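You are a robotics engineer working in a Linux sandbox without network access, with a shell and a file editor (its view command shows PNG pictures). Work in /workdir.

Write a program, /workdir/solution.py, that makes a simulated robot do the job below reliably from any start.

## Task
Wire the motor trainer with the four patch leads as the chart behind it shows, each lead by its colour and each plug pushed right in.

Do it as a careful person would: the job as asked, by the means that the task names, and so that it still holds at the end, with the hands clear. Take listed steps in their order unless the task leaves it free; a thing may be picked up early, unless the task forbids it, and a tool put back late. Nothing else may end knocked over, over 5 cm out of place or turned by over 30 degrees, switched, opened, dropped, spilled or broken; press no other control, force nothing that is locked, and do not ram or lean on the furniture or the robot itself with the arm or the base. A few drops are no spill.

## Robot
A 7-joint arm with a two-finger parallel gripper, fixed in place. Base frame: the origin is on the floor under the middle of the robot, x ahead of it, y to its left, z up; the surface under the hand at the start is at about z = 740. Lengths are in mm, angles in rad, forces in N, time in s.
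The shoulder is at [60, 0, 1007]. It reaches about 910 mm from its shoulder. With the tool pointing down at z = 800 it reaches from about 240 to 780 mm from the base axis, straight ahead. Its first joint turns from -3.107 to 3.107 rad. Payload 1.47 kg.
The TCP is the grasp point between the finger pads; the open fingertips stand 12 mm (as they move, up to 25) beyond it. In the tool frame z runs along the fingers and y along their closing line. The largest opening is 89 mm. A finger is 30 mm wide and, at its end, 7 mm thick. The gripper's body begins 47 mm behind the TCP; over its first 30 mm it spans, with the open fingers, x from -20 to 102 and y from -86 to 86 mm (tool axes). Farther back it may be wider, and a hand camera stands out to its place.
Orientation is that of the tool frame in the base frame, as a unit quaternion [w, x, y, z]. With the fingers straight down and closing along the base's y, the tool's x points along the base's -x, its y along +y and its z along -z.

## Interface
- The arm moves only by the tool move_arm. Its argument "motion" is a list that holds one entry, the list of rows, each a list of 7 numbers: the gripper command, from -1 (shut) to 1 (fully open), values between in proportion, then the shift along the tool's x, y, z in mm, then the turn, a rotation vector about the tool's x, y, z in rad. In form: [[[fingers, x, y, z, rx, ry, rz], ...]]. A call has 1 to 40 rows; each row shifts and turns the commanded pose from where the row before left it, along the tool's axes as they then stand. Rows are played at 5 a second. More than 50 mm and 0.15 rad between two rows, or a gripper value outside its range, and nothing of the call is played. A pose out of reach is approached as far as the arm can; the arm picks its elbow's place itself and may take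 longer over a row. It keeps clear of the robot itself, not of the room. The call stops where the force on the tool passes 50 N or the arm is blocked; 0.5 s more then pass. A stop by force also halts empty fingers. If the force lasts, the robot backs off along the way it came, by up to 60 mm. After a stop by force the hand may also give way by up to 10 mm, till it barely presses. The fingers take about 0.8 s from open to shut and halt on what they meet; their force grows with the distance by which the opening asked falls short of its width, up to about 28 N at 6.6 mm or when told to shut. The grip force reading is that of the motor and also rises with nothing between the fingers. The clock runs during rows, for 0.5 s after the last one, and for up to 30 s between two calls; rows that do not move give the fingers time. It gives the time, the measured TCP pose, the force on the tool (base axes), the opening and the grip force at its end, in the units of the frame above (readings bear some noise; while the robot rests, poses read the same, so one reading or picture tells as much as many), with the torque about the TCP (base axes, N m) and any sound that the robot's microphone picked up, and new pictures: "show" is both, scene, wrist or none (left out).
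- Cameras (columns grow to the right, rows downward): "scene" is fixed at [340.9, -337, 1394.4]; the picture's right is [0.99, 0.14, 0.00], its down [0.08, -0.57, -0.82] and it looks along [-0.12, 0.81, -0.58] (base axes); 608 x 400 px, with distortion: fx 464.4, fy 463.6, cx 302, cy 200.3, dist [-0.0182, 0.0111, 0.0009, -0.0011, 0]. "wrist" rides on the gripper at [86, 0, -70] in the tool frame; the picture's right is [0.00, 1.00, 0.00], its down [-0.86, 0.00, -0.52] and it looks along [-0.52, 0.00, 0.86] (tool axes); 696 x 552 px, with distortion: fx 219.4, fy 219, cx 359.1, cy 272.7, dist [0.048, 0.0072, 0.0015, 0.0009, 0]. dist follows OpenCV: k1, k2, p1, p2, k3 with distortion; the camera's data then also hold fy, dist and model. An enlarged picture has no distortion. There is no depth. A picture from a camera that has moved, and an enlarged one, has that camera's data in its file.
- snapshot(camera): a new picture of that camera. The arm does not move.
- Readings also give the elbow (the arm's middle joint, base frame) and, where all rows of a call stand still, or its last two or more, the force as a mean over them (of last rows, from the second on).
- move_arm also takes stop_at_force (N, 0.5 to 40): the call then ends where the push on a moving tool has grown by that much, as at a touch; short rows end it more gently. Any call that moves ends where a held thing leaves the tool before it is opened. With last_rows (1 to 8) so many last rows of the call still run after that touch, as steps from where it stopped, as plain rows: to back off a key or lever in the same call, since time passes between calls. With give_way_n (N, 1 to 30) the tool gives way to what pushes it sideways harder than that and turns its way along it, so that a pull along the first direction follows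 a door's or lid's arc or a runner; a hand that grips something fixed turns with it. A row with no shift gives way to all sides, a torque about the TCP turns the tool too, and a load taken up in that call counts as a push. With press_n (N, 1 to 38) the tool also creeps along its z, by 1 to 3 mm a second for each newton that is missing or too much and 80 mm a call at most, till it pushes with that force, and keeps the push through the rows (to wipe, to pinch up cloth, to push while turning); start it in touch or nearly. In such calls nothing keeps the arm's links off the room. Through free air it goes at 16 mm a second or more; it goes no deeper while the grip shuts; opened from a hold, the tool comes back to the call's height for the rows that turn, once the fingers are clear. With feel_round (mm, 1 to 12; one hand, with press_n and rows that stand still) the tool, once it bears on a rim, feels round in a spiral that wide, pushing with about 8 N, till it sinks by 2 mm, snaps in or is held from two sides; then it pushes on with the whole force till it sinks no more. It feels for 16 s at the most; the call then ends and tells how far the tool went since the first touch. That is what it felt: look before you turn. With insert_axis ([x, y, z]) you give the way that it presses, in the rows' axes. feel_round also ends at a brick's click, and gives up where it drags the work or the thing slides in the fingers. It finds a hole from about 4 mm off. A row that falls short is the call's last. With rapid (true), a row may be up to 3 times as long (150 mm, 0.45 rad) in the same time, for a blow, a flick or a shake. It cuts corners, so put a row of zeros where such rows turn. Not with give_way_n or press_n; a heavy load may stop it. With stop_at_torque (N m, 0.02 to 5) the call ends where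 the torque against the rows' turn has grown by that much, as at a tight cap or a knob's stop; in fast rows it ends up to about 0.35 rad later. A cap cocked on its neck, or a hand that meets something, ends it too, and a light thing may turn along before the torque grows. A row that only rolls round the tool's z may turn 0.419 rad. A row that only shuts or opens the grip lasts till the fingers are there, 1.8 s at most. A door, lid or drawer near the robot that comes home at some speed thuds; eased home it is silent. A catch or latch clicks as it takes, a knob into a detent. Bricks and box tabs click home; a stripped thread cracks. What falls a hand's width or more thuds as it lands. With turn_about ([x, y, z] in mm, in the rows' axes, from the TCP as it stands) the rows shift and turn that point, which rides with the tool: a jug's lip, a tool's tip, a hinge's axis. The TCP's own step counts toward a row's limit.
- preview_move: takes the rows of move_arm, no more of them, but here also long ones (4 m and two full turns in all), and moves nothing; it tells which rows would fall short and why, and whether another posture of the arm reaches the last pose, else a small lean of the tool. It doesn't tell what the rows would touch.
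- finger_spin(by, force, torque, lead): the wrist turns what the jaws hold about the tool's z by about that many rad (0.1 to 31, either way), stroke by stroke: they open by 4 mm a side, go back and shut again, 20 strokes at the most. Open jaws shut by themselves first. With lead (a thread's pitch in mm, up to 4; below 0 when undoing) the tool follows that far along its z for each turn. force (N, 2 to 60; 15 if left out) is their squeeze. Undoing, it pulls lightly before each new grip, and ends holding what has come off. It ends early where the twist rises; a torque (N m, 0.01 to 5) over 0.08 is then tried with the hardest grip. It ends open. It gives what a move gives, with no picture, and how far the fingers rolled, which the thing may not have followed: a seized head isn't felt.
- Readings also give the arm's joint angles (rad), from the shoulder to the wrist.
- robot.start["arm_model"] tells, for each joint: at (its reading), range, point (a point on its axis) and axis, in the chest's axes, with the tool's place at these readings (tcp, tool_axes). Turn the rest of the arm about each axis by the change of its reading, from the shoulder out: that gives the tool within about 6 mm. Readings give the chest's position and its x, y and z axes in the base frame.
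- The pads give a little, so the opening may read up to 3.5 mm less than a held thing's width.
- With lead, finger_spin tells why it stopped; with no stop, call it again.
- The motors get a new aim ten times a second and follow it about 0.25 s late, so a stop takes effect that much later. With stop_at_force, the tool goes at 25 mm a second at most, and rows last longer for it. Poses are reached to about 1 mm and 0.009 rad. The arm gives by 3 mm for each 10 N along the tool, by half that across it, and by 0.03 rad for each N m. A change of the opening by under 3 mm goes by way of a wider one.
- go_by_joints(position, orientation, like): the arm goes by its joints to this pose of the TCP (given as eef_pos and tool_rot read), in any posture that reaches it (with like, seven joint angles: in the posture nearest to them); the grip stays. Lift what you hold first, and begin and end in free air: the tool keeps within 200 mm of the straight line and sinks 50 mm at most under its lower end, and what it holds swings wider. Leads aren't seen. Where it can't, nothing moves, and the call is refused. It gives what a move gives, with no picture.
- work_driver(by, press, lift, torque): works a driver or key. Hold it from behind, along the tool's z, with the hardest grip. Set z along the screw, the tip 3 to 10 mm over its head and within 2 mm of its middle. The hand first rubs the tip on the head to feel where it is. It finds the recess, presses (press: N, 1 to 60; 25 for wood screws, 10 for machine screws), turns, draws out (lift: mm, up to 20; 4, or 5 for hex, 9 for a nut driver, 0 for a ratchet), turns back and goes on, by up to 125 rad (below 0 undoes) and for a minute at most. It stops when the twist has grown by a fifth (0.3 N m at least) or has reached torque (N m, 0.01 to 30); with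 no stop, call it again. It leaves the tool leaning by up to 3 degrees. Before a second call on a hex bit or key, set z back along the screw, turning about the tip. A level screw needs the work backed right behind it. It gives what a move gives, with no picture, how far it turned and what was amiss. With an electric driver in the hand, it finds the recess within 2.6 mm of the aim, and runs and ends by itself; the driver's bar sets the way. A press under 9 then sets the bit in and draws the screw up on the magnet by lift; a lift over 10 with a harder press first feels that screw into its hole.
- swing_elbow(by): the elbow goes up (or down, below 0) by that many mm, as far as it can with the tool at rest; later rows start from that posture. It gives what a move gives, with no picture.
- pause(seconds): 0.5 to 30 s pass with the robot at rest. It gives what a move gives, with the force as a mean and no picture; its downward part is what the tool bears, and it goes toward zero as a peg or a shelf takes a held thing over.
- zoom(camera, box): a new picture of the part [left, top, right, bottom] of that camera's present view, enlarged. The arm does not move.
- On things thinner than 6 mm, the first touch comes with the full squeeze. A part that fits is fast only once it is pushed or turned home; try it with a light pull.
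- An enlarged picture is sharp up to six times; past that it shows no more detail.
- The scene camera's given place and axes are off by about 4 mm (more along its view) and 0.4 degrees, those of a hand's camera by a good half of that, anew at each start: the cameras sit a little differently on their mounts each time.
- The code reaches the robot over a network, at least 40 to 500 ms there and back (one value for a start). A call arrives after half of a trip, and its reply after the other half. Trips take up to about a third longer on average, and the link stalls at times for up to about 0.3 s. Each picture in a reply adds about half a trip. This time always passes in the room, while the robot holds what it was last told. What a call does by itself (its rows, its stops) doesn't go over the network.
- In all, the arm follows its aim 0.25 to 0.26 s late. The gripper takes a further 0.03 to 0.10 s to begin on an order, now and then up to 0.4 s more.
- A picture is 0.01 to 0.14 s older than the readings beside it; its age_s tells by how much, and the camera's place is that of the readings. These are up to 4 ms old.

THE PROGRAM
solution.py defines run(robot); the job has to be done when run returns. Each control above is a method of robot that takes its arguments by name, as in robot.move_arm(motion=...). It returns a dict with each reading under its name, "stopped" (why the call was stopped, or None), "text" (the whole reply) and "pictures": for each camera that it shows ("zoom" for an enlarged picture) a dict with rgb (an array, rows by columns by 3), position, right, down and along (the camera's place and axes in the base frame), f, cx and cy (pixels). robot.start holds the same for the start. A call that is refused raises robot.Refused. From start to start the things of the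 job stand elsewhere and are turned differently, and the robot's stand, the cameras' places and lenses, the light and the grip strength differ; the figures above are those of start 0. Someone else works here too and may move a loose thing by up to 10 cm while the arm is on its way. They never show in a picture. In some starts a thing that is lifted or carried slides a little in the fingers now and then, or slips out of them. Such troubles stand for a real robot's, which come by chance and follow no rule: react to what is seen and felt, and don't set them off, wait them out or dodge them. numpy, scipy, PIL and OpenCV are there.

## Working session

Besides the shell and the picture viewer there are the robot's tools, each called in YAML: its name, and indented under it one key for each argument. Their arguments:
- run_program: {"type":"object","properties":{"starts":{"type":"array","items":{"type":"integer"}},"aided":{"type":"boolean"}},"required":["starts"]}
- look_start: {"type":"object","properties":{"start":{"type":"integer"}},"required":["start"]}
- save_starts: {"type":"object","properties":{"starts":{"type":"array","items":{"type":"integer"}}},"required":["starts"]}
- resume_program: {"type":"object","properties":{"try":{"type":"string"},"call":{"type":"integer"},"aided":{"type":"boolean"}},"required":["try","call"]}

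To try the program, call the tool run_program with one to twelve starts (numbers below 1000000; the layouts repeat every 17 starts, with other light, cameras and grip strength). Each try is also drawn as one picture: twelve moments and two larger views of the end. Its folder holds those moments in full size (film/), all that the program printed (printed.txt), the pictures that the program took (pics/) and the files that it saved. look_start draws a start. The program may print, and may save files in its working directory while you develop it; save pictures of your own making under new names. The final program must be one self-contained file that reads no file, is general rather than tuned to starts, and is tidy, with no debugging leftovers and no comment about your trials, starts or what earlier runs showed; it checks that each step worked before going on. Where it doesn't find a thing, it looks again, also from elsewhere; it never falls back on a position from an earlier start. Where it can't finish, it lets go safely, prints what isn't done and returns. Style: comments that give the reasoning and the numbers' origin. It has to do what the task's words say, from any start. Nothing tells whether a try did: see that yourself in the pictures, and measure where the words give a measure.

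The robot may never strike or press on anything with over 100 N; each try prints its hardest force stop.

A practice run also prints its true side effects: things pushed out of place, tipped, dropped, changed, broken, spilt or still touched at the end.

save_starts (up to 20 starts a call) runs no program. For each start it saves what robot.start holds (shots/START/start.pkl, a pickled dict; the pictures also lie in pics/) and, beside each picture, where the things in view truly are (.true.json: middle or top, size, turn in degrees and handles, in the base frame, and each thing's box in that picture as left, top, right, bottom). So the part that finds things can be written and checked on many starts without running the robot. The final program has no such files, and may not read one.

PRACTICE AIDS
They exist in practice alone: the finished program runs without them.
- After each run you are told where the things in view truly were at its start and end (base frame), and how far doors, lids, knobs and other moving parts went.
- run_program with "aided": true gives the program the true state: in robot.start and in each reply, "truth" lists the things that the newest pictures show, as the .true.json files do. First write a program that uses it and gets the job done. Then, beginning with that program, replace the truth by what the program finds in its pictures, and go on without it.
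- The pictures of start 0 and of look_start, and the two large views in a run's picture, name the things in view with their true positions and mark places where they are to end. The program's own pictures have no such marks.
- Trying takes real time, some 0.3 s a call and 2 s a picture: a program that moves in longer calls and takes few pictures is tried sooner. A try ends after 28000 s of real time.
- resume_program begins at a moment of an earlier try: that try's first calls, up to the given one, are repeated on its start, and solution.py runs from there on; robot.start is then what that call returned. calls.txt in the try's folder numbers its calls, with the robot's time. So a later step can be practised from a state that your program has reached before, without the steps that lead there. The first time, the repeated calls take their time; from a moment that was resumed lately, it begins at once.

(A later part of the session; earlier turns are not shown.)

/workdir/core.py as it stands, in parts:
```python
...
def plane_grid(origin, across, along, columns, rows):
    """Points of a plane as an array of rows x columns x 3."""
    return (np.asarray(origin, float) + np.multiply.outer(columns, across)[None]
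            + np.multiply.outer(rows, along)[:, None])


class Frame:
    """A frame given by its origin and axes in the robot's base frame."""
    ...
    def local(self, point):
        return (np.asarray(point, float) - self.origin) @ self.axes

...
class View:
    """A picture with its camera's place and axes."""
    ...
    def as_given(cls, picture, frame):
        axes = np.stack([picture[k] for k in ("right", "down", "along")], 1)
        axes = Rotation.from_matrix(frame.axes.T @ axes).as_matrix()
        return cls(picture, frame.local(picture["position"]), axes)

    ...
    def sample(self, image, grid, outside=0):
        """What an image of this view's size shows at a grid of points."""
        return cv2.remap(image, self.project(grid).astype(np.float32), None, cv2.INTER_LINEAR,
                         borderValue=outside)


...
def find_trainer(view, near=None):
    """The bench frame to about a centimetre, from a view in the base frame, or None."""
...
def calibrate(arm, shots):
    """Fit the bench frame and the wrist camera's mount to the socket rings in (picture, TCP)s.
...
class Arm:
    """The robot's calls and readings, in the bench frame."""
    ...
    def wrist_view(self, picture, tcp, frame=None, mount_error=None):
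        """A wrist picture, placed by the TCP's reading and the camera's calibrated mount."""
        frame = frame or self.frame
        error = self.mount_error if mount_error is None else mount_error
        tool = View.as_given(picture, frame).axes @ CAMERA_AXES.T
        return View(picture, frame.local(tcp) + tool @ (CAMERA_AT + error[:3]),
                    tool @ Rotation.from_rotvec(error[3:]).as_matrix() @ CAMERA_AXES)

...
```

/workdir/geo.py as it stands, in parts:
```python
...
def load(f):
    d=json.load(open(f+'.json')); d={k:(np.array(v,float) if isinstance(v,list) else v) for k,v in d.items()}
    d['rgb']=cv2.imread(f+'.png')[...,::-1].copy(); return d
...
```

```bash
cd /workdir && ls -la . src runs | head -80 && cat src/a_base.py src/b_trainer.py
```

```text
.:
total 88
drwxr-xr-x  8 agent agent  4096 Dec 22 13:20 .
drwxr-xr-x 22 root  root   4096 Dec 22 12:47 ..
-rw-r--r--  1 agent agent 16364 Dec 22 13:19 core.py
-rw-r--r--  1 agent agent   558 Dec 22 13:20 dev.py
-rw-r--r--  1 agent agent  2679 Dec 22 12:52 f1.py
-rw-r--r--  1 agent agent  2916 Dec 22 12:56 f2.py
-rw-r--r--  1 agent agent  1538 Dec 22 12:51 geo.py
-rw-r--r--  1 agent agent  1693 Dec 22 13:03 lib0.py
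-rw-r--r--  1 agent agent   576 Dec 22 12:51 mont.py
drwxr-xr-x  2 agent agent  4096 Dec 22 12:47 pics
drwxr-xr-x 17 agent agent  4096 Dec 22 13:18 runs
drwxr-xr-x 19 agent agent  4096 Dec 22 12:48 shots
-rw-r--r--  1 agent agent 16121 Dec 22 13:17 solution.py
drwxr-xr-x  2 agent agent  4096 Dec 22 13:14 src
drwxr-xr-x  3 agent agent  4096 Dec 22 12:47 start0
drwxr-xr-x  2 agent agent  4096 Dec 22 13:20 tmp

runs:
total 68
drwxr-xr-x 17 agent agent 4096 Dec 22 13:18 .
drwxr-xr-x  8 agent agent 4096 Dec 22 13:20 ..
drwxr-xr-x  4 agent agent 4096 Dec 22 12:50 003_start0
drwxr-xr-x  4 agent agent 4096 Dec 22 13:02 004_start0
drwxr-xr-x  4 agent agent 4096 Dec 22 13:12 005_start0
drwxr-xr-x  4 agent agent 4096 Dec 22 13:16 006_start1
drwxr-xr-x  4 agent agent 4096 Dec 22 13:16 006_start11
drwxr-xr-x  4 agent agent 4096 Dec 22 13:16 006_start16
drwxr-xr-x  4 agent agent 4096 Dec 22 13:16 006_start3
drwxr-xr-x  4 agent agent 4096 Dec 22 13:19 007_start1
drwxr-xr-x  4 agent agent 4096 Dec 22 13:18 007_start11
drwxr-xr-x  4 agent agent 4096 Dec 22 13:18 007_start14
drwxr-xr-x  4 agent agent 4096 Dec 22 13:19 007_start16
drwxr-xr-x  4 agent agent 4096 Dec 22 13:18 007_start3
drwxr-xr-x  4 agent agent 4096 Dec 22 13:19 007_start4
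drwxr-xr-x  4 agent agent 4096 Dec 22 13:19 007_start7
drwxr-xr-x  4 agent agent 4096 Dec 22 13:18 007_start9

src:
total 32
drwxr-xr-x 2 agent agent 4096 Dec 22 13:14 .
drwxr-xr-x 8 agent agent 4096 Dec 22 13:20 ..
-rw-r--r-- 1 agent agent 5277 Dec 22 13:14 a_base.py
-rw-r--r-- 1 agent agent 7071 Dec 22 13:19 b_trainer.py
-rw-r--r-- 1 agent agent 1085 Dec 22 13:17 collect.py
-rw-r--r-- 1 agent agent 4016 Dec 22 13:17 e_arm.py
"""Wire the motor trainer with its four patch leads, as the chart behind it shows.

The program finds the trainer, measures its sockets and reads the chart. Then it repeats:
survey the leads in 3-D with the wrist camera, plan an order in which no lead hangs over a
plug that is still to be picked up, and move one plug. It ends when a survey shows all eight
plugs right in.

Most lengths are in the bench frame (mm): x along the trainer's face, from the supply to the
motor; y into the face, so the leads lie at y < 0; z up from the bench top. A heading is the
direction of a plug's pin, or of the hand that holds it: 0 at the face, positive to the left.
"""
from collections import namedtuple

import cv2
import numpy as np
from scipy import ndimage
from scipy.optimize import least_squares, minimize
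from scipy.spatial import cKDTree
from scipy.spatial.transform import Rotation

BENCH_Z = 740.0                 # from the task's text; the wrist camera refines it

# The trainer's three boxes, measured by triangulation with the wrist camera.
BOXES = (("SUPPLY", -267, -123), ("DRIVER", -98, 98), ("MOTOR", 123, 267))
SOCKET_X = np.array([-240.0, -195, -150, -70, -25, 25, 70, 150, 195, 240])
SOCKET_NAMES = ("5 V", "12 V", "GND", "V+", "GND", "M1", "M2", "A", "B", "TACH")
SOCKET_Z = 42.0
BOX_HEIGHT = 90.0

# A plug along its axis, from the middle of its 30 x 12 x 12 mm body, measured likewise.
PIN_TIP, BODY_HALF, SLEEVE_END, PLUG_RADIUS = 33.0, 15.0, -28.0, 6.0
COLOURS = ("red", "black", "yellow", "blue")

# The wrist camera in the tool frame, from the robot's data (columns: right, down, along).
CAMERA_AT = np.array([86.0, 0.0, -70.0])
CAMERA_AXES = np.array([[0, 1, 0], [-0.8557, 0, -0.5175], [-0.5175, 0, 0.8557]]).T
UP = np.array([0.0, 0.0, 1.0])


class Trouble(Exception):
    """A step did not work."""


def turn(heading, pitch=0.0, roll=0.0):
    """Axes whose y points along the heading, raised by pitch and rolled about itself."""
    return Rotation.from_euler("ZXY", [heading, pitch, roll]).as_matrix()


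def forward(heading):
    return np.array([-np.sin(heading), np.cos(heading), 0.0])


def hand_axes(heading, lean=0.0):
    """Fingers down, camera behind them: it then sees a held plug's pin and the socket."""
    return turn(heading, lean) @ np.array([[0.0, -1, 0], [-1, 0, 0], [0, 0, -1]])


def wrap(angle):
    return (angle + np.pi) % (2 * np.pi) - np.pi


def plane_grid(origin, across, along, columns, rows):
    """Points of a plane as an array of rows x columns x 3."""
    return (np.asarray(origin, float) + np.multiply.outer(columns, across)[None]
            + np.multiply.outer(rows, along)[:, None])


class Frame:
    """A frame given by its origin and axes in the robot's base frame."""

    def __init__(self, origin=(0, 0, 0), heading=0.0):
        self.origin, self.axes = np.array(origin, float), turn(heading)
        self.heading = heading

    def local(self, point):
        return (np.asarray(point, float) - self.origin) @ self.axes

    def base(self, point):
        return self.origin + self.axes @ point

    def moved(self, shift, angle):
        return Frame(self.base(np.asarray(shift, float)), self.heading + angle)


class View:
    """A picture with its camera's place and axes."""

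    def __init__(self, picture, at, axes):
        self.picture, self.rgb, self.at, self.axes = picture, picture["rgb"], at, axes
        self.lens = np.array([[picture["f"], 0, picture["cx"]],
                              [0, picture.get("fy", picture["f"]), picture["cy"]], [0, 0, 1]])
        self.dist = np.array(picture.get("dist", np.zeros(5)), float)

    @classmethod
    def as_given(cls, picture, frame):
        axes = np.stack([picture[k] for k in ("right", "down", "along")], 1)
        axes = Rotation.from_matrix(frame.axes.T @ axes).as_matrix()
        return cls(picture, frame.local(picture["position"]), axes)

    def project(self, points):
        seen = (np.asarray(points, float) - self.at) @ self.axes
        depth = np.maximum(seen[..., 2], 1.0)
        x, y = (np.clip(seen[..., i] / depth, -5, 5) for i in (0, 1))
        k1, k2, p1, p2, k3 = self.dist
        r2 = x * x + y * y
        gain = 1 + r2 * (k1 + r2 * (k2 + r2 * k3))
        bent = np.stack([x * gain + 2 * p1 * x * y + p2 * (r2 + 2 * x * x),
                         y * gain + p1 * (r2 + 2 * y * y) + 2 * p2 * x * y], -1)
        return bent * np.diag(self.lens)[:2] + self.lens[:2, 2]

    def rays(self, pixels):
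        pixels = np.asarray(pixels, float)
        flat = cv2.undistortPointsIter(pixels.reshape(-1, 1, 2), self.lens, self.dist, None, None,
                                       (cv2.TERM_CRITERIA_COUNT, 20, 0))[:, 0]
        rays = np.c_[flat, np.ones(len(flat))] @ self.axes.T
        rays /= np.linalg.norm(rays, axis=1, keepdims=True)
        return rays.reshape(pixels.shape[:-1] + (3,))

    def shows(self, points):
        pixels = self.project(points)
        return ((pixels >= 0) & (pixels <= np.array(self.rgb.shape[1::-1]) - 1)).all(-1)

    def sample(self, image, grid, outside=0):
        """What an image of this view's size shows at a grid of points."""
        return cv2.remap(image, self.project(grid).astype(np.float32), None, cv2.INTER_LINEAR,
                         borderValue=outside)


# ---------------------------------------------------------------- the trainer and the chart

FACE_GREY, HEADER_BLUE, INK = (165, 160, 155), (25, 50, 110), (25, 25, 25)


def ring_colour(socket):
    if SOCKET_NAMES[socket] == "GND":
        return INK
    return (150, 24, 24) if "V" in SOCKET_NAMES[socket] else (198, 193, 188)


def face_drawing():
    """The three front faces, 540 x 90 mm at 4 px/mm."""
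    image = np.full((360, 2160, 3), (45, 47, 52), np.uint8)

    def pixel(x, z):
        return int(round(4 * (x + 270))), int(round(4 * (BOX_HEIGHT - z)))

    def write(words, x, z, colour):
        scale = 1.6 if words == "TACH" else 2.0
        (width, height), _ = cv2.getTextSize(words, 0, scale, 8)
        column, row = pixel(x, z)
        cv2.putText(image, words, (column - width // 2 + 4, row + height // 2 - 2), 0, scale,
                    colour, 8)

    for name, left, right in BOXES:
        cv2.rectangle(image, pixel(left, 0), pixel(right, 72), FACE_GREY, -1)
        cv2.rectangle(image, pixel(left, 72), pixel(right, BOX_HEIGHT), HEADER_BLUE, -1)
        write(name, (left + right) / 2, 81, FACE_GREY)
    for socket, x in enumerate(SOCKET_X):
        cv2.circle(image, pixel(x, SOCKET_Z), 36, ring_colour(socket), -1)
        cv2.circle(image, pixel(x, SOCKET_Z), 36, INK, 2)
        cv2.circle(image, pixel(x, SOCKET_Z), 10, INK, -1)
        write(SOCKET_NAMES[socket], x, 60, INK)
    return image


def tones(rgb):
    """Log brightness and two log colour ratios: gain and colour cast only add constants."""
    log = np.log(rgb.astype(np.float32) + 8)
    return np.stack([log.mean(-1), 1.5 * (log[..., 0] - log[..., 1]),
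                     1.5 * (log[..., 2] - log[..., 1])], -1)


def find_board(view, pattern, step, row_places, headings, xs, ys):
    """Where a flat pattern that stands on the bench matches the view best.

    The pattern's columns are `step` mm apart, as are the xs, and its rows lie at row_places
    (y, z). Returns the correlation, the pattern's middle and its heading.
    """
    pattern = tones(pattern)
    pattern -= pattern.mean((0, 1))
    pattern /= np.linalg.norm(pattern)
    image = tones(cv2.GaussianBlur(view.rgb, (0, 0), 0.8))
    outside = tuple(map(float, image.mean((0, 1))))
    rows, width = pattern.shape[:2]

    def window_sums(values):
        total = np.cumsum(values, 1, dtype=float)
        total = np.concatenate([0 * total[:, :1], total], 1)
        return total[:, width:] - total[:, :-width]

    best = (-1.0, None, None)
    for heading in headings:
        axes = turn(heading)
        grid = plane_grid((0, 0, 0), axes[:, 0], axes[:, 1], xs, ys)
        product = total = squares = 0
        for (y, z), row in zip(row_places, pattern):
            seen = view.sample(image, grid + axes @ [0, y, z], outside)
            product = product + cv2.matchTemplate(seen, row[None], cv2.TM_CCORR)
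            total, squares = total + seen, squares + seen * seen
        spread = (window_sums(squares) - window_sums(total) ** 2 / (rows * width)).sum(-1)
        score = product / np.sqrt(np.maximum(spread, 10))
        score[ys < view.at @ axes[:, 1] + 50] = 0        # seen edge-on or from behind
        i, j = np.unravel_index(score.argmax(), score.shape)
        if score[i, j] > best[0]:
            best = (score[i, j], axes @ [xs[j] + step * (width - 1) / 2, ys[i], 0], heading)
    return best


def find_trainer(view, near=None):
    """The bench frame to about a centimetre, from a view in the base frame, or None."""
    rows = [(0, BENCH_Z + BOX_HEIGHT - 4.5 - 9 * i) for i in range(10)]

    def search(step, headings, xs, ys):
        pattern = cv2.resize(face_drawing(), (540 // step, 10), interpolation=cv2.INTER_AREA)
        return find_board(view, pattern, step, rows, headings, np.arange(*xs, step), ys)

    # First coarsely, over all that faces the robot within its reach, then finely.
    if near:
        middle, heading = near.origin, near.heading
    else:
        _, middle, heading = search(10, np.radians(np.arange(-210, 31, 2.0)), (-700, 700),
                                    np.arange(300, 900, 6))
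    x, y, _ = middle @ turn(heading)
    score, middle, heading = search(4, heading + np.radians(np.arange(-3, 3.1, 0.5)),
                                    (x - 340, x + 340), np.arange(y - 30, y + 30, 2))
    # The trainer correlates at about 0.8, the rest of the room at about 0.3.
    return Frame(middle + BENCH_Z * UP, heading) if score > 0.55 else None


def find_rings(view, reach):
    """(socket, pixel) for each socket ring seen clearly within `reach` mm of its place."""
    span = np.arange(-48, 49) / 4
    radius = np.hypot(*np.meshgrid(span, span))
    wide = np.arange(-48 - 4 * reach, 49 + 4 * reach) / 4
    found = []
    for socket, x in enumerate(SOCKET_X):
        grid = plane_grid((x, 0, SOCKET_Z), (1, 0, 0), UP, wide, wide)
        if not view.shows(grid[::len(wide) - 1, ::len(wide) - 1]).all():
            continue
        ring = np.full(radius.shape + (3,), FACE_GREY, np.float32)
        for limit, colour in ((9, 40), (8.4, ring_colour(socket)), (3.2, 120), (2.5, 15)):
            ring[radius < limit] = colour
        score = cv2.matchTemplate(view.sample(view.rgb.astype(np.float32), grid),
                                  cv2.GaussianBlur(ring, (0, 0), 2), cv2.TM_CCOEFF_NORMED)
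        i, j = np.unravel_index(score.argmax(), score.shape)
        # A ring in plain view correlates at 0.85 or more, a half hidden one at about 0.5.
        if score[i, j] < 0.75 or not (0 < i < 8 * reach and 0 < j < 8 * reach):
            continue
        dz, dx = (0.5 * (a - c) / (a - 2 * b + c)
                  for a, b, c in (score[i - 1:i + 2, j], score[i, j - 1:j + 2]))
        found.append((socket, view.project(grid[i + 48, j + 48] + [dx / 4, 0, dz / 4])))
    return found


def calibrate(arm, shots):
    """Fit the bench frame and the wrist camera's mount to the socket rings in (picture, TCP)s.

    Tells whether enough rings agree. The mount is known to about 2 mm and 0.004 rad
    beforehand, which holds the fit where the views say little.
    """
    for reach in (14, 4):
        rings = [find_rings(arm.wrist_view(*shot), reach) for shot in shots]
        if sum(map(len, rings)) < 15:
            return False

        def misses(guess):
            frame, gaps = arm.frame.moved(guess[:3], guess[3]), []
            for shot, found in zip(shots, rings):
                if found:
                    view = arm.wrist_view(*shot, frame, guess[4:])
                    sockets = np.array([(SOCKET_X[s], 0, SOCKET_Z) for s, _ in found])
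                    gaps.append(np.cross(view.rays([p for _, p in found]), sockets - view.at))
            return np.r_[np.concatenate(gaps).ravel(), guess[4:7] / 4, guess[7:] / 0.008]

        fit = least_squares(misses, np.r_[np.zeros(4), arm.mount_error], loss="soft_l1",
                            f_scale=0.2, x_scale="jac")
        arm.frame, arm.mount_error = arm.frame.moved(fit.x[:3], fit.x[3]), fit.x[4:]
    return np.median(np.abs(fit.fun)) < 0.5
```

```bash
cd /workdir && cat src/e_arm.py src/collect.py dev.py mont.py geo.py
```

```text
# ---------------------------------------------------------------- the arm

class Arm:
    """The robot's calls and readings, in the bench frame."""

    def __init__(self, robot):
        self.robot, self.reading = robot, robot.start
        self.frame = Frame()
        self.gap = 89.0                          # the opening last asked for
        self.mount_error = np.zeros(6)           # of the wrist camera: shift, rotation vector

    @property
    def at(self):
        return self.frame.local(self.reading["eef_pos"])

    @property
    def axes(self):
        in_base = Rotation.from_quat(np.roll(self.reading["tool_rot"], -1)).as_matrix()
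        return self.frame.axes.T @ in_base

    @property
    def force(self):
        return np.array(self.reading.get("mean force", self.reading["contact_force"])) @ self.frame.axes

    @property
    def shoulder(self):
        return self.frame.local((60, 0, 1007))

    def bearing(self, point):
        """The heading from the shoulder to a point."""
        x, y = np.asarray(point)[:2] - self.shoulder[:2]
        return np.arctan2(-x, y)

    def play(self, steps, **options):
        """Play rows of (shift, turn) in the tool's axes; tells whether they all ran."""
        rows = [[self.gap / 44.5 - 1] + [float(v) for v in step] for step in steps]
        for first in range(0, len(rows), 40):
            self.reading = self.robot.move_arm(motion=[rows[first:first + 40]], **options)
            if self.reading["stopped"]:
                return False
        return True

    def move(self, point, axes=None, step=40.0, **options):
        """Go straight to a pose, by at most `step` mm a row; tells whether nothing stopped it."""
        now = self.axes
        shift = np.asarray(point, float) - self.at
        swing = np.zeros(3) if axes is None else Rotation.from_matrix(now.T @ axes).as_rotvec()
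        count = int(max(np.linalg.norm(shift) / step, np.linalg.norm(swing) / 0.12)) + 1
        steps = []
        for _ in range(count):
            steps.append(np.r_[shift @ now, swing] / count)
            now = now @ Rotation.from_rotvec(swing / count).as_matrix()
        # The still row lets the arm settle, as a picture is up to 0.14 s older than its pose.
        return self.play(steps + [np.zeros(6)], **options)

    def grip(self, gap):
        self.gap = gap
        self.play([np.zeros(6)] * 2)
        return self.reading["finger_gap"]

    def wrist_view(self, picture, tcp, frame=None, mount_error=None):
        """A wrist picture, placed by the TCP's reading and the camera's calibrated mount."""
        frame = frame or self.frame
        error = self.mount_error if mount_error is None else mount_error
        tool = View.as_given(picture, frame).axes @ CAMERA_AXES.T
        return View(picture, frame.local(tcp) + tool @ (CAMERA_AT + error[:3]),
                    tool @ Rotation.from_rotvec(error[3:]).as_matrix() @ CAMERA_AXES)

    def unwind(self, side):
        """Take the plain elbow-up posture, with the last joint wound to this side (1 or -1).

        With the camera toward the robot, the last joint is half a turn from its zero, and can
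        get there from either end of its range. From the negative end the hand can turn freely
        to the right, from the positive end to the left. The change is made high over the
        bench, where the camera can swing round.
        """
        point = np.array([self.shoulder[0] / 2, -90, 230])
        bearing = self.bearing(point)
        now = np.sign(self.reading["joint angles"][6])
        self.move(point, hand_axes(bearing + 0.3 * now))
        axes = self.frame.axes @ hand_axes(bearing + 0.3 * side)
        azimuth = wrap(self.frame.heading + bearing + np.pi / 2)
        self.reading = self.robot.go_by_joints(
            position=self.frame.base(point).tolist(),
            orientation=np.roll(Rotation.from_matrix(axes).as_quat(), 1).tolist(),
            like=[float(azimuth + 1.3 * side), 0.6, -1.3 * side, 1.9, 0.6 * side, 1.2, 2.5 * side])


import pickle, time
def run(robot):
    arm=Arm(robot); t=time.time()
    arm.frame=find_trainer(View.as_given(robot.start['pictures']['scene'],Frame()))
    print(arm.frame.origin,np.degrees(arm.frame.heading),time.time()-t)
    out=[]
    def shot(p,h,lean=0):
        ok=arm.move(p,hand_axes(h,lean),show='wrist'); out.append(arm.reading)
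        e=np.linalg.norm(arm.at-p); r=np.linalg.norm(Rotation.from_matrix(arm.axes.T@hand_axes(h,lean)).as_rotvec())
        if not ok or e>4 or r>0.02: print(p,ok,round(e),round(r,2),arm.reading['joint angles'],arm.reading.get('out of reach, approached as far as the arm can'))
    arm.gap=0
    arm.unwind(-1)
    print(arm.reading['joint angles']); p=np.array([0,-10,330.]); shot(p,0,0.8)
    for x,y in ((-190,-185),(0,-185),(200,-185),(200,-50),(0,-50),(-190,-50)):
        p=np.array([x,y,190.]); shot(p,min(0,arm.bearing(p)))
    shot(np.array([-190,-70,125.]),-0.6,0.0)
    shot(np.array([-130,-70,125.]),0,0.4)
    shot(np.array([90,-70,125.]),-0.5,0.4)
    pickle.dump((arm.frame.origin,arm.frame.heading,out),open('data.pkl','wb'))
from core import *
import pickle,time,types
def loadrun(run):
    o,h,out=pickle.load(open(f'runs/{run}/data.pkl','rb'))
    arm=Arm(types.SimpleNamespace(start=out[0])); arm.frame=Frame(o,h)
    arm.frame=find_trainer(View.as_given(out[0]['pictures']['wrist'],Frame()),arm.frame)
    shots=[(r['pictures']['wrist'],r['eef_pos']) for r in out]
    ok=calibrate(arm,shots)
    T={}
    for r in out:
        for t in r['truth']: T[(t['name'],tuple(t['centre']))]=t
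    return arm,shots,list(T.values()),ok
RUNS=[f'007_start{i}' for i in (1,3,4,7,9,11,14,16)]
import sys, cv2, numpy as np, os
# usage: mont.py out cols scale files...
out,cols,sc=sys.argv[1],int(sys.argv[2]),float(sys.argv[3])
fs=sys.argv[4:]
ims=[cv2.resize(cv2.imread(f),None,fx=sc,fy=sc,interpolation=cv2.INTER_AREA) for f in fs]
H=max(i.shape[0] for i in ims); W=max(i.shape[1] for i in ims)
rows=-(-len(ims)//cols)
M=np.zeros((rows*H,cols*W,3),np.uint8)
for j,(f,im) in enumerate(zip(fs,ims)):
    cv2.putText(im,os.path.basename(f)[:-4],(4,14),0,0.45,(0,255,0),1)
    M[(j//cols)*H:(j//cols)*H+im.shape[0],(j%cols)*W:(j%cols)*W+im.shape[1]]=im
cv2.imwrite(out,M)
import numpy as np, cv2, json
def load(f):
    d=json.load(open(f+'.json')); d={k:(np.array(v,float) if isinstance(v,list) else v) for k,v in d.items()}
    d['rgb']=cv2.imread(f+'.png')[...,::-1].copy(); return d
class View:
    def __init__(s,d):
        s.rgb=d['rgb']; s.c=np.array(d['position'],float)
        R=np.stack([d['right'],d['down'],d['along']],1); u,_,vt=np.linalg.svd(R); s.R=u@vt
        s.K=np.array([[d['f'],0,d['cx']],[0,d.get('fy',d['f']),d['cy']],[0,0,1]]); s.dist=np.array(d.get('dist',np.zeros(5)),float)
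    def proj(s,P):
        Q=(np.asarray(P,float)-s.c)@s.R; z=np.maximum(Q[...,2],1e-6); x=Q[...,0]/z; y=Q[...,1]/z
        k1,k2,p1,p2,k3=s.dist; r=np.minimum(x*x+y*y,100); g=1+r*(k1+r*(k2+r*k3))
        return np.stack([s.K[0,0]*(x*g+2*p1*x*y+p2*(r+2*x*x))+s.K[0,2], s.K[1,1]*(y*g+p1*(r+2*y*y)+2*p2*x*y)+s.K[1,2]],-1)
    def ray(s,uv):
        n=cv2.undistortPointsIter(np.array(uv,float).reshape(-1,1,2),s.K,s.dist,None,None,(3,50,1e-6))[:,0]
        d=np.c_[n,np.ones(len(n))]@s.R.T; return (d/np.linalg.norm(d,axis=1,keepdims=True)).reshape(np.shape(uv)[:-1]+(3,))
    def warp(s,P):
        uv=s.proj(P).astype(np.float32); return cv2.remap(s.rgb,uv[...,0],uv[...,1],cv2.INTER_LINEAR)
def tri(obs):
    A=np.zeros((3,3));b=np.zeros(3)
    for v,uv in obs:
        d=v.ray(uv); M=np.eye(3)-np.outer(d,d); A+=M; b+=M@v.c
    P=np.linalg.solve(A,b); return P,[np.round(v.proj(P)-uv,1) for v,uv in obs]
def grid(o,eu,ev,us,vs): return np.array(o)+us[None,:,None]*np.array(eu)+vs[:,None,None]*np.array(ev)
```

```bash
cd /workdir && ls runs/007_start3/pics runs/007_start3 && python mont.py tmp/m.png 3 0.7 runs/007_start3/pics/*wrist.png
```

```text
runs/007_start3:
calls.txt
data.pkl
film
film.png
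pics
printed.txt
solution.py

runs/007_start3/pics:
000_scene.json
000_scene.png
000_wrist.json
000_wrist.png
005_wrist.json
005_wrist.png
006_wrist.json
006_wrist.png
007_wrist.json
007_wrist.png
009_wrist.json
009_wrist.png
010_wrist.json
010_wrist.png
011_wrist.json
011_wrist.png
013_wrist.json
013_wrist.png
014_wrist.json
014_wrist.png
015_wrist.json
015_wrist.png
017_wrist.json
017_wrist.png
```

View /workdir/tmp/m.png

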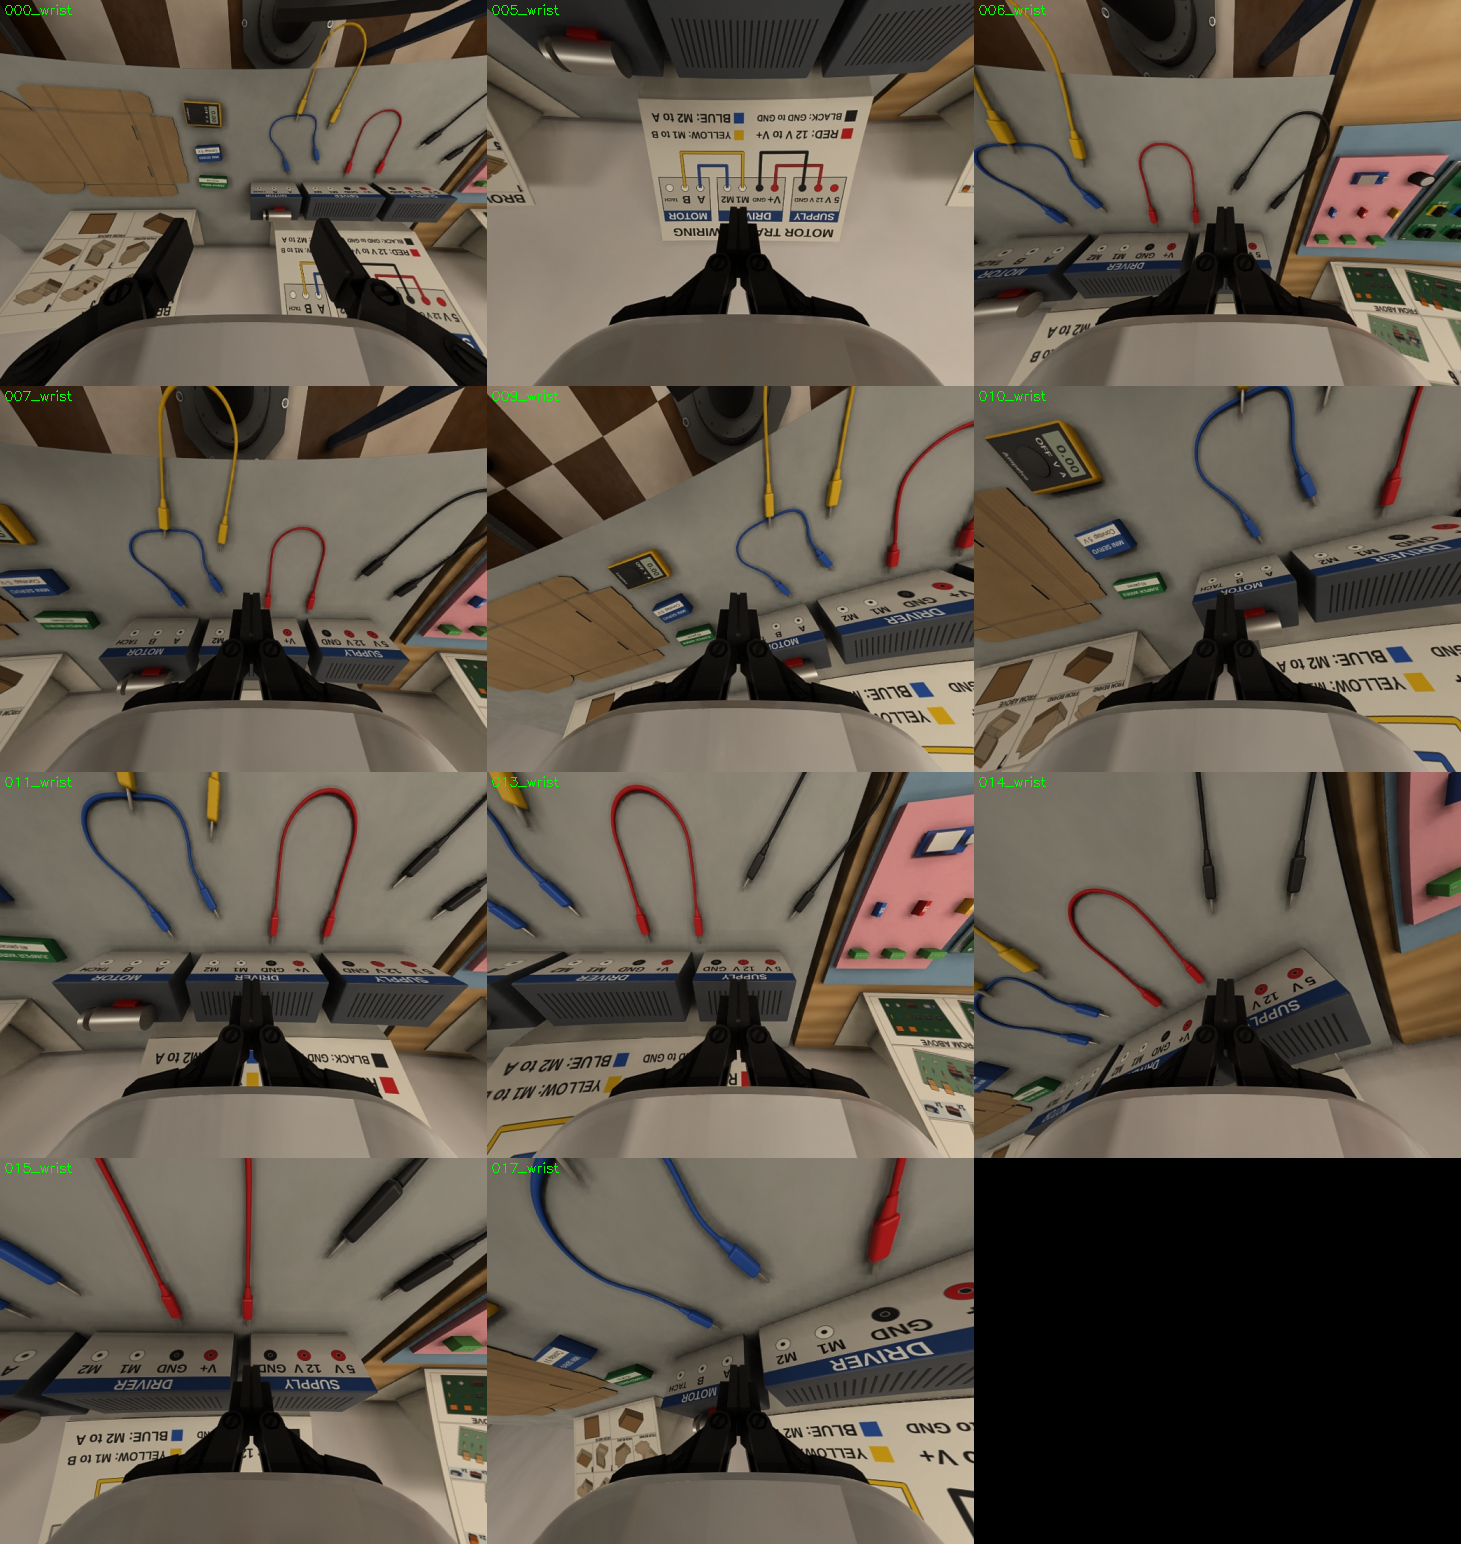

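```bash
cd /workdir && cat > dev.py <<'E'
from core import *
import pickle,time,types,os
def loadrun(run,verbose=False):
    o,h,out=pickle.load(open(f'runs/{run}/data.pkl','rb'))
    arm=Arm(types.SimpleNamespace(start=out[0])); arm.frame=Frame(o,h)
    shots=[(r['pictures']['wrist'],r['eef_pos']) for r in out]
    cf=f'tmp/{run}.cal'
    if os.path.exists(cf) and not verbose:
        o,h,arm.mount_error,ok=pickle.load(open(cf,'rb')); arm.frame=Frame(o,h)
    else:
        f0=arm.frame
        fs=[find_trainer(View.as_given(s[0],Frame()),arm.frame) for s in shots]
        arm.frame=next((f for f in fs[::-1] if f),arm.frame)
        ok=calibrate(arm,shots)
        if verbose: print(run,ok,np.round(arm.frame.origin,1),round(np.degrees(arm.frame.heading),2),np.round(arm.mount_error[:3],1),np.round(arm.mount_error[3:],4),'scene',np.round(arm.frame.local(f0.origin)),[None if f is None else tuple(np.round(arm.frame.local(f.origin))[:2].astype(int).tolist()) for f in fs])
        pickle.dump((arm.frame.origin,arm.frame.heading,arm.mount_error,ok),open(cf,'wb'))
    T={}
    for r in out:
        for t in r['truth']: T[(t['name'],tuple(t['centre']))]=t
    return arm,shots,list(T.values()),ok
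RUNS=[f'007_start{i}' for i in (1,3,4,7,9,11,14,16)]
E
cat > tmp/t1.py <<'E'
import sys; sys.path.insert(0,'.')
from dev import *
ims=[]
for r in RUNS:
    arm,shots,T,ok=loadrun(r,True)
    for t in T:
        if 'chart' in t['name'] and abs(arm.frame.local(t['centre'])[0])<100: print('   ',t['name'],np.round(arm.frame.local(t['centre'])),{k:v for k,v in t.items() if k not in('name','centre','box')})
    v=arm.wrist_view(*shots[0]); a=np.radians(20)
    g=plane_grid((0,215-175*np.tan(a),0),(1,0,0),(0,np.sin(a),np.cos(a)),np.arange(-260,260),np.arange(400,0,-1))
    ims.append(v.sample(v.rgb,g))
cv2.imwrite('tmp/m.png',np.vstack([np.hstack(ims[:3]),np.hstack(ims[3:6]),np.hstack(ims[5:8])])[...,::-1])
E
python tmp/t1.py
```

```text
007_start1 True [426.3 475.4 739.4] -44.86 [ 3.7 -0.9 -2.1] [-0.0028 -0.0022 -0.005 ] scene [-8. -4.  1.] [(0, 8), None, None, None, (1, 5), (-2, 4), (0, 4), (-2, 0), (0, 4), (4, 2)]
    wiring chart [ -2. 217. 176.] {'size': [420.0, 183.0, 350.0], 'yaw': -46.0, 'tilt': 0, 'foot_top_z': [740.0, 1090.0]}
007_start3 True [538.1  84.3 740.2] -90.04 [-1.6 -0.3 -0.3] [-0.0021  0.0007 -0.0022] scene [ 5.  4. -0.] [None, (1, -2), (1, 0), None, (1, 0), (1, 0), (2, -1), (1, -2), (1, -2), None]
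    wiring chart [-23. 217. 175.] {'size': [420.0, 183.0, 350.0], 'yaw': -89.0, 'tilt': 0, 'foot_top_z': [740.0, 1090.0]}
007_start4 True [497.4 475.6 740. ] -45.04 [-2.2  0.3  3. ] [-0.0007 -0.0007 -0.0025] scene [-0.  2. -0.] [None, None, (2, 2), None, (0, 0), (2, 0), (4, 0), (2, 0), (2, -2), None]
    wiring chart [  7. 213. 175.] {'size': [420.0, 183.0, 350.0], 'yaw': -46.0, 'tilt': 0, 'foot_top_z': [740.0, 1090.0]}
007_start7 True [426.7 546.7 739.8] -45.0 [ 0.1  0.5 -1.4] [-0.002  -0.0014  0.0028] scene [-18.  -5.   0.] [None, None, None, None, (2, -1), (2, -1), (0, 0), None, (0, 0), (2, -3)]
    wiring chart [  0. 208. 175.] {'size': [420.0, 183.0, 350.0], 'yaw': -45.0, 'tilt': 0, 'foot_top_z': [740.0, 1090.0]}
007_start9 True [355.7 546.5 740.2] -45.06 [ 0.4 -1.9 -5. ] [-0.001  -0.0006 -0.002 ] scene [ 9. 12. -0.] [None, None, None, None, (0, 0), (-3, -1), (-4, 0), (-10, -3), (-4, 0), None]
    wiring chart [ -0. 208. 175.] {'size': [420.0, 183.0, 350.0], 'yaw': -45.0, 'tilt': 0, 'foot_top_z': [740.0, 1090.0]}
007_start11 True [497.2 405.1 740.3] -45.01 [-4.4 -0.3  2.9] [-0.0038  0.0004  0.0008] scene [-12.   6.  -0.] [None, None, None, None, (-2, -1), (-2, 1), (1, -1), (0, 0), (0, -2), (-4, -2)]
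    wiring chart [ -0. 209. 175.] {'size': [420.0, 183.0, 350.0], 'yaw': -45.0, 'tilt': 0, 'foot_top_z': [740.0, 1090.0]}
007_start14 True [538.   35.1 740.3] -90.01 [-0.7 -0.4  0.7] [-0.0012  0.0017 -0.0001] scene [-6. 14. -0.] [None, None, (1, 4), None, (1, 0), (2, 0), (2, 2), (2, 2), (2, 0), (1, 0)]
    wiring chart [ 31. 214. 175.] {'size': [420.0, 183.0, 350.0], 'yaw': -91.0, 'tilt': 0, 'foot_top_z': [740.0, 1090.0]}
007_start16 True [538.2  84.9 740.1] -90.04 [-3.8  0.5  2.8] [ 0.0012 -0.0024 -0.0013] scene [-14.   8.  -0.] [None, None, None, None, (-3, 1), (-2, 0), (2, 0), (-1, 1), (-1, -3), (-2, 0)]
    wiring chart [ -8. 211. 175.] {'size': [420.0, 183.0, 350.0], 'yaw': -90.0, 'tilt': 0, 'foot_top_z': [740.0, 1090.0]}
```

View /workdir/tmp/m.png

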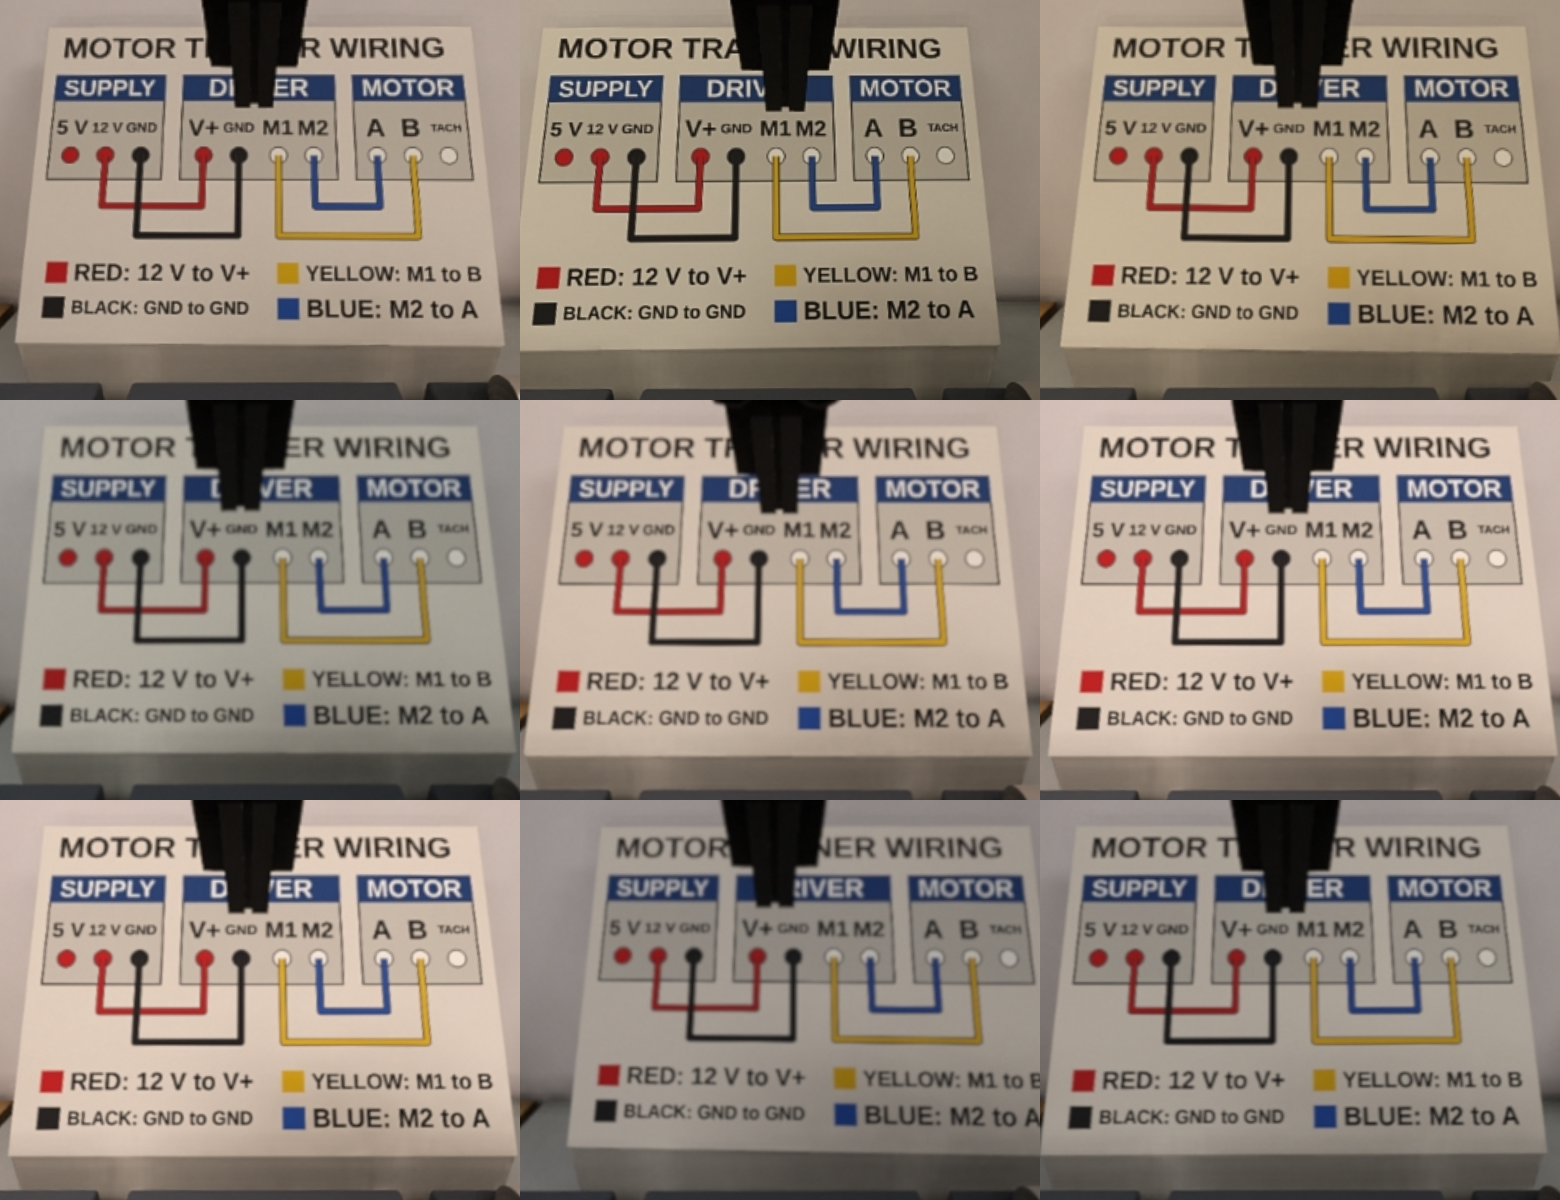

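```bash
cd /workdir && cat > tmp/t1.py <<'E'
import sys; sys.path.insert(0,'.')
from dev import *
import geo
ims=[]
for r in RUNS[3:6]:
    arm,shots,T,ok=loadrun(r)
    sc=View.as_given(geo.load(f'runs/{r}/pics/000_scene'),arm.frame)
    for v in (arm.wrist_view(*shots[0]),arm.wrist_view(*shots[8]),sc):
        a=np.radians(30)
        g=plane_grid((0,118,90),(1,0,0),(0,np.sin(a),np.cos(a)),np.arange(-260,260),np.arange(350,-50,-1))
        ims.append(v.sample(v.rgb,g))
cv2.imwrite('tmp/m.png',np.vstack([np.hstack(ims[:3]),np.hstack(ims[3:6]),np.hstack(ims[6:9])])[...,::-1])
E
python tmp/t1.py
```

```text
(no output)
```

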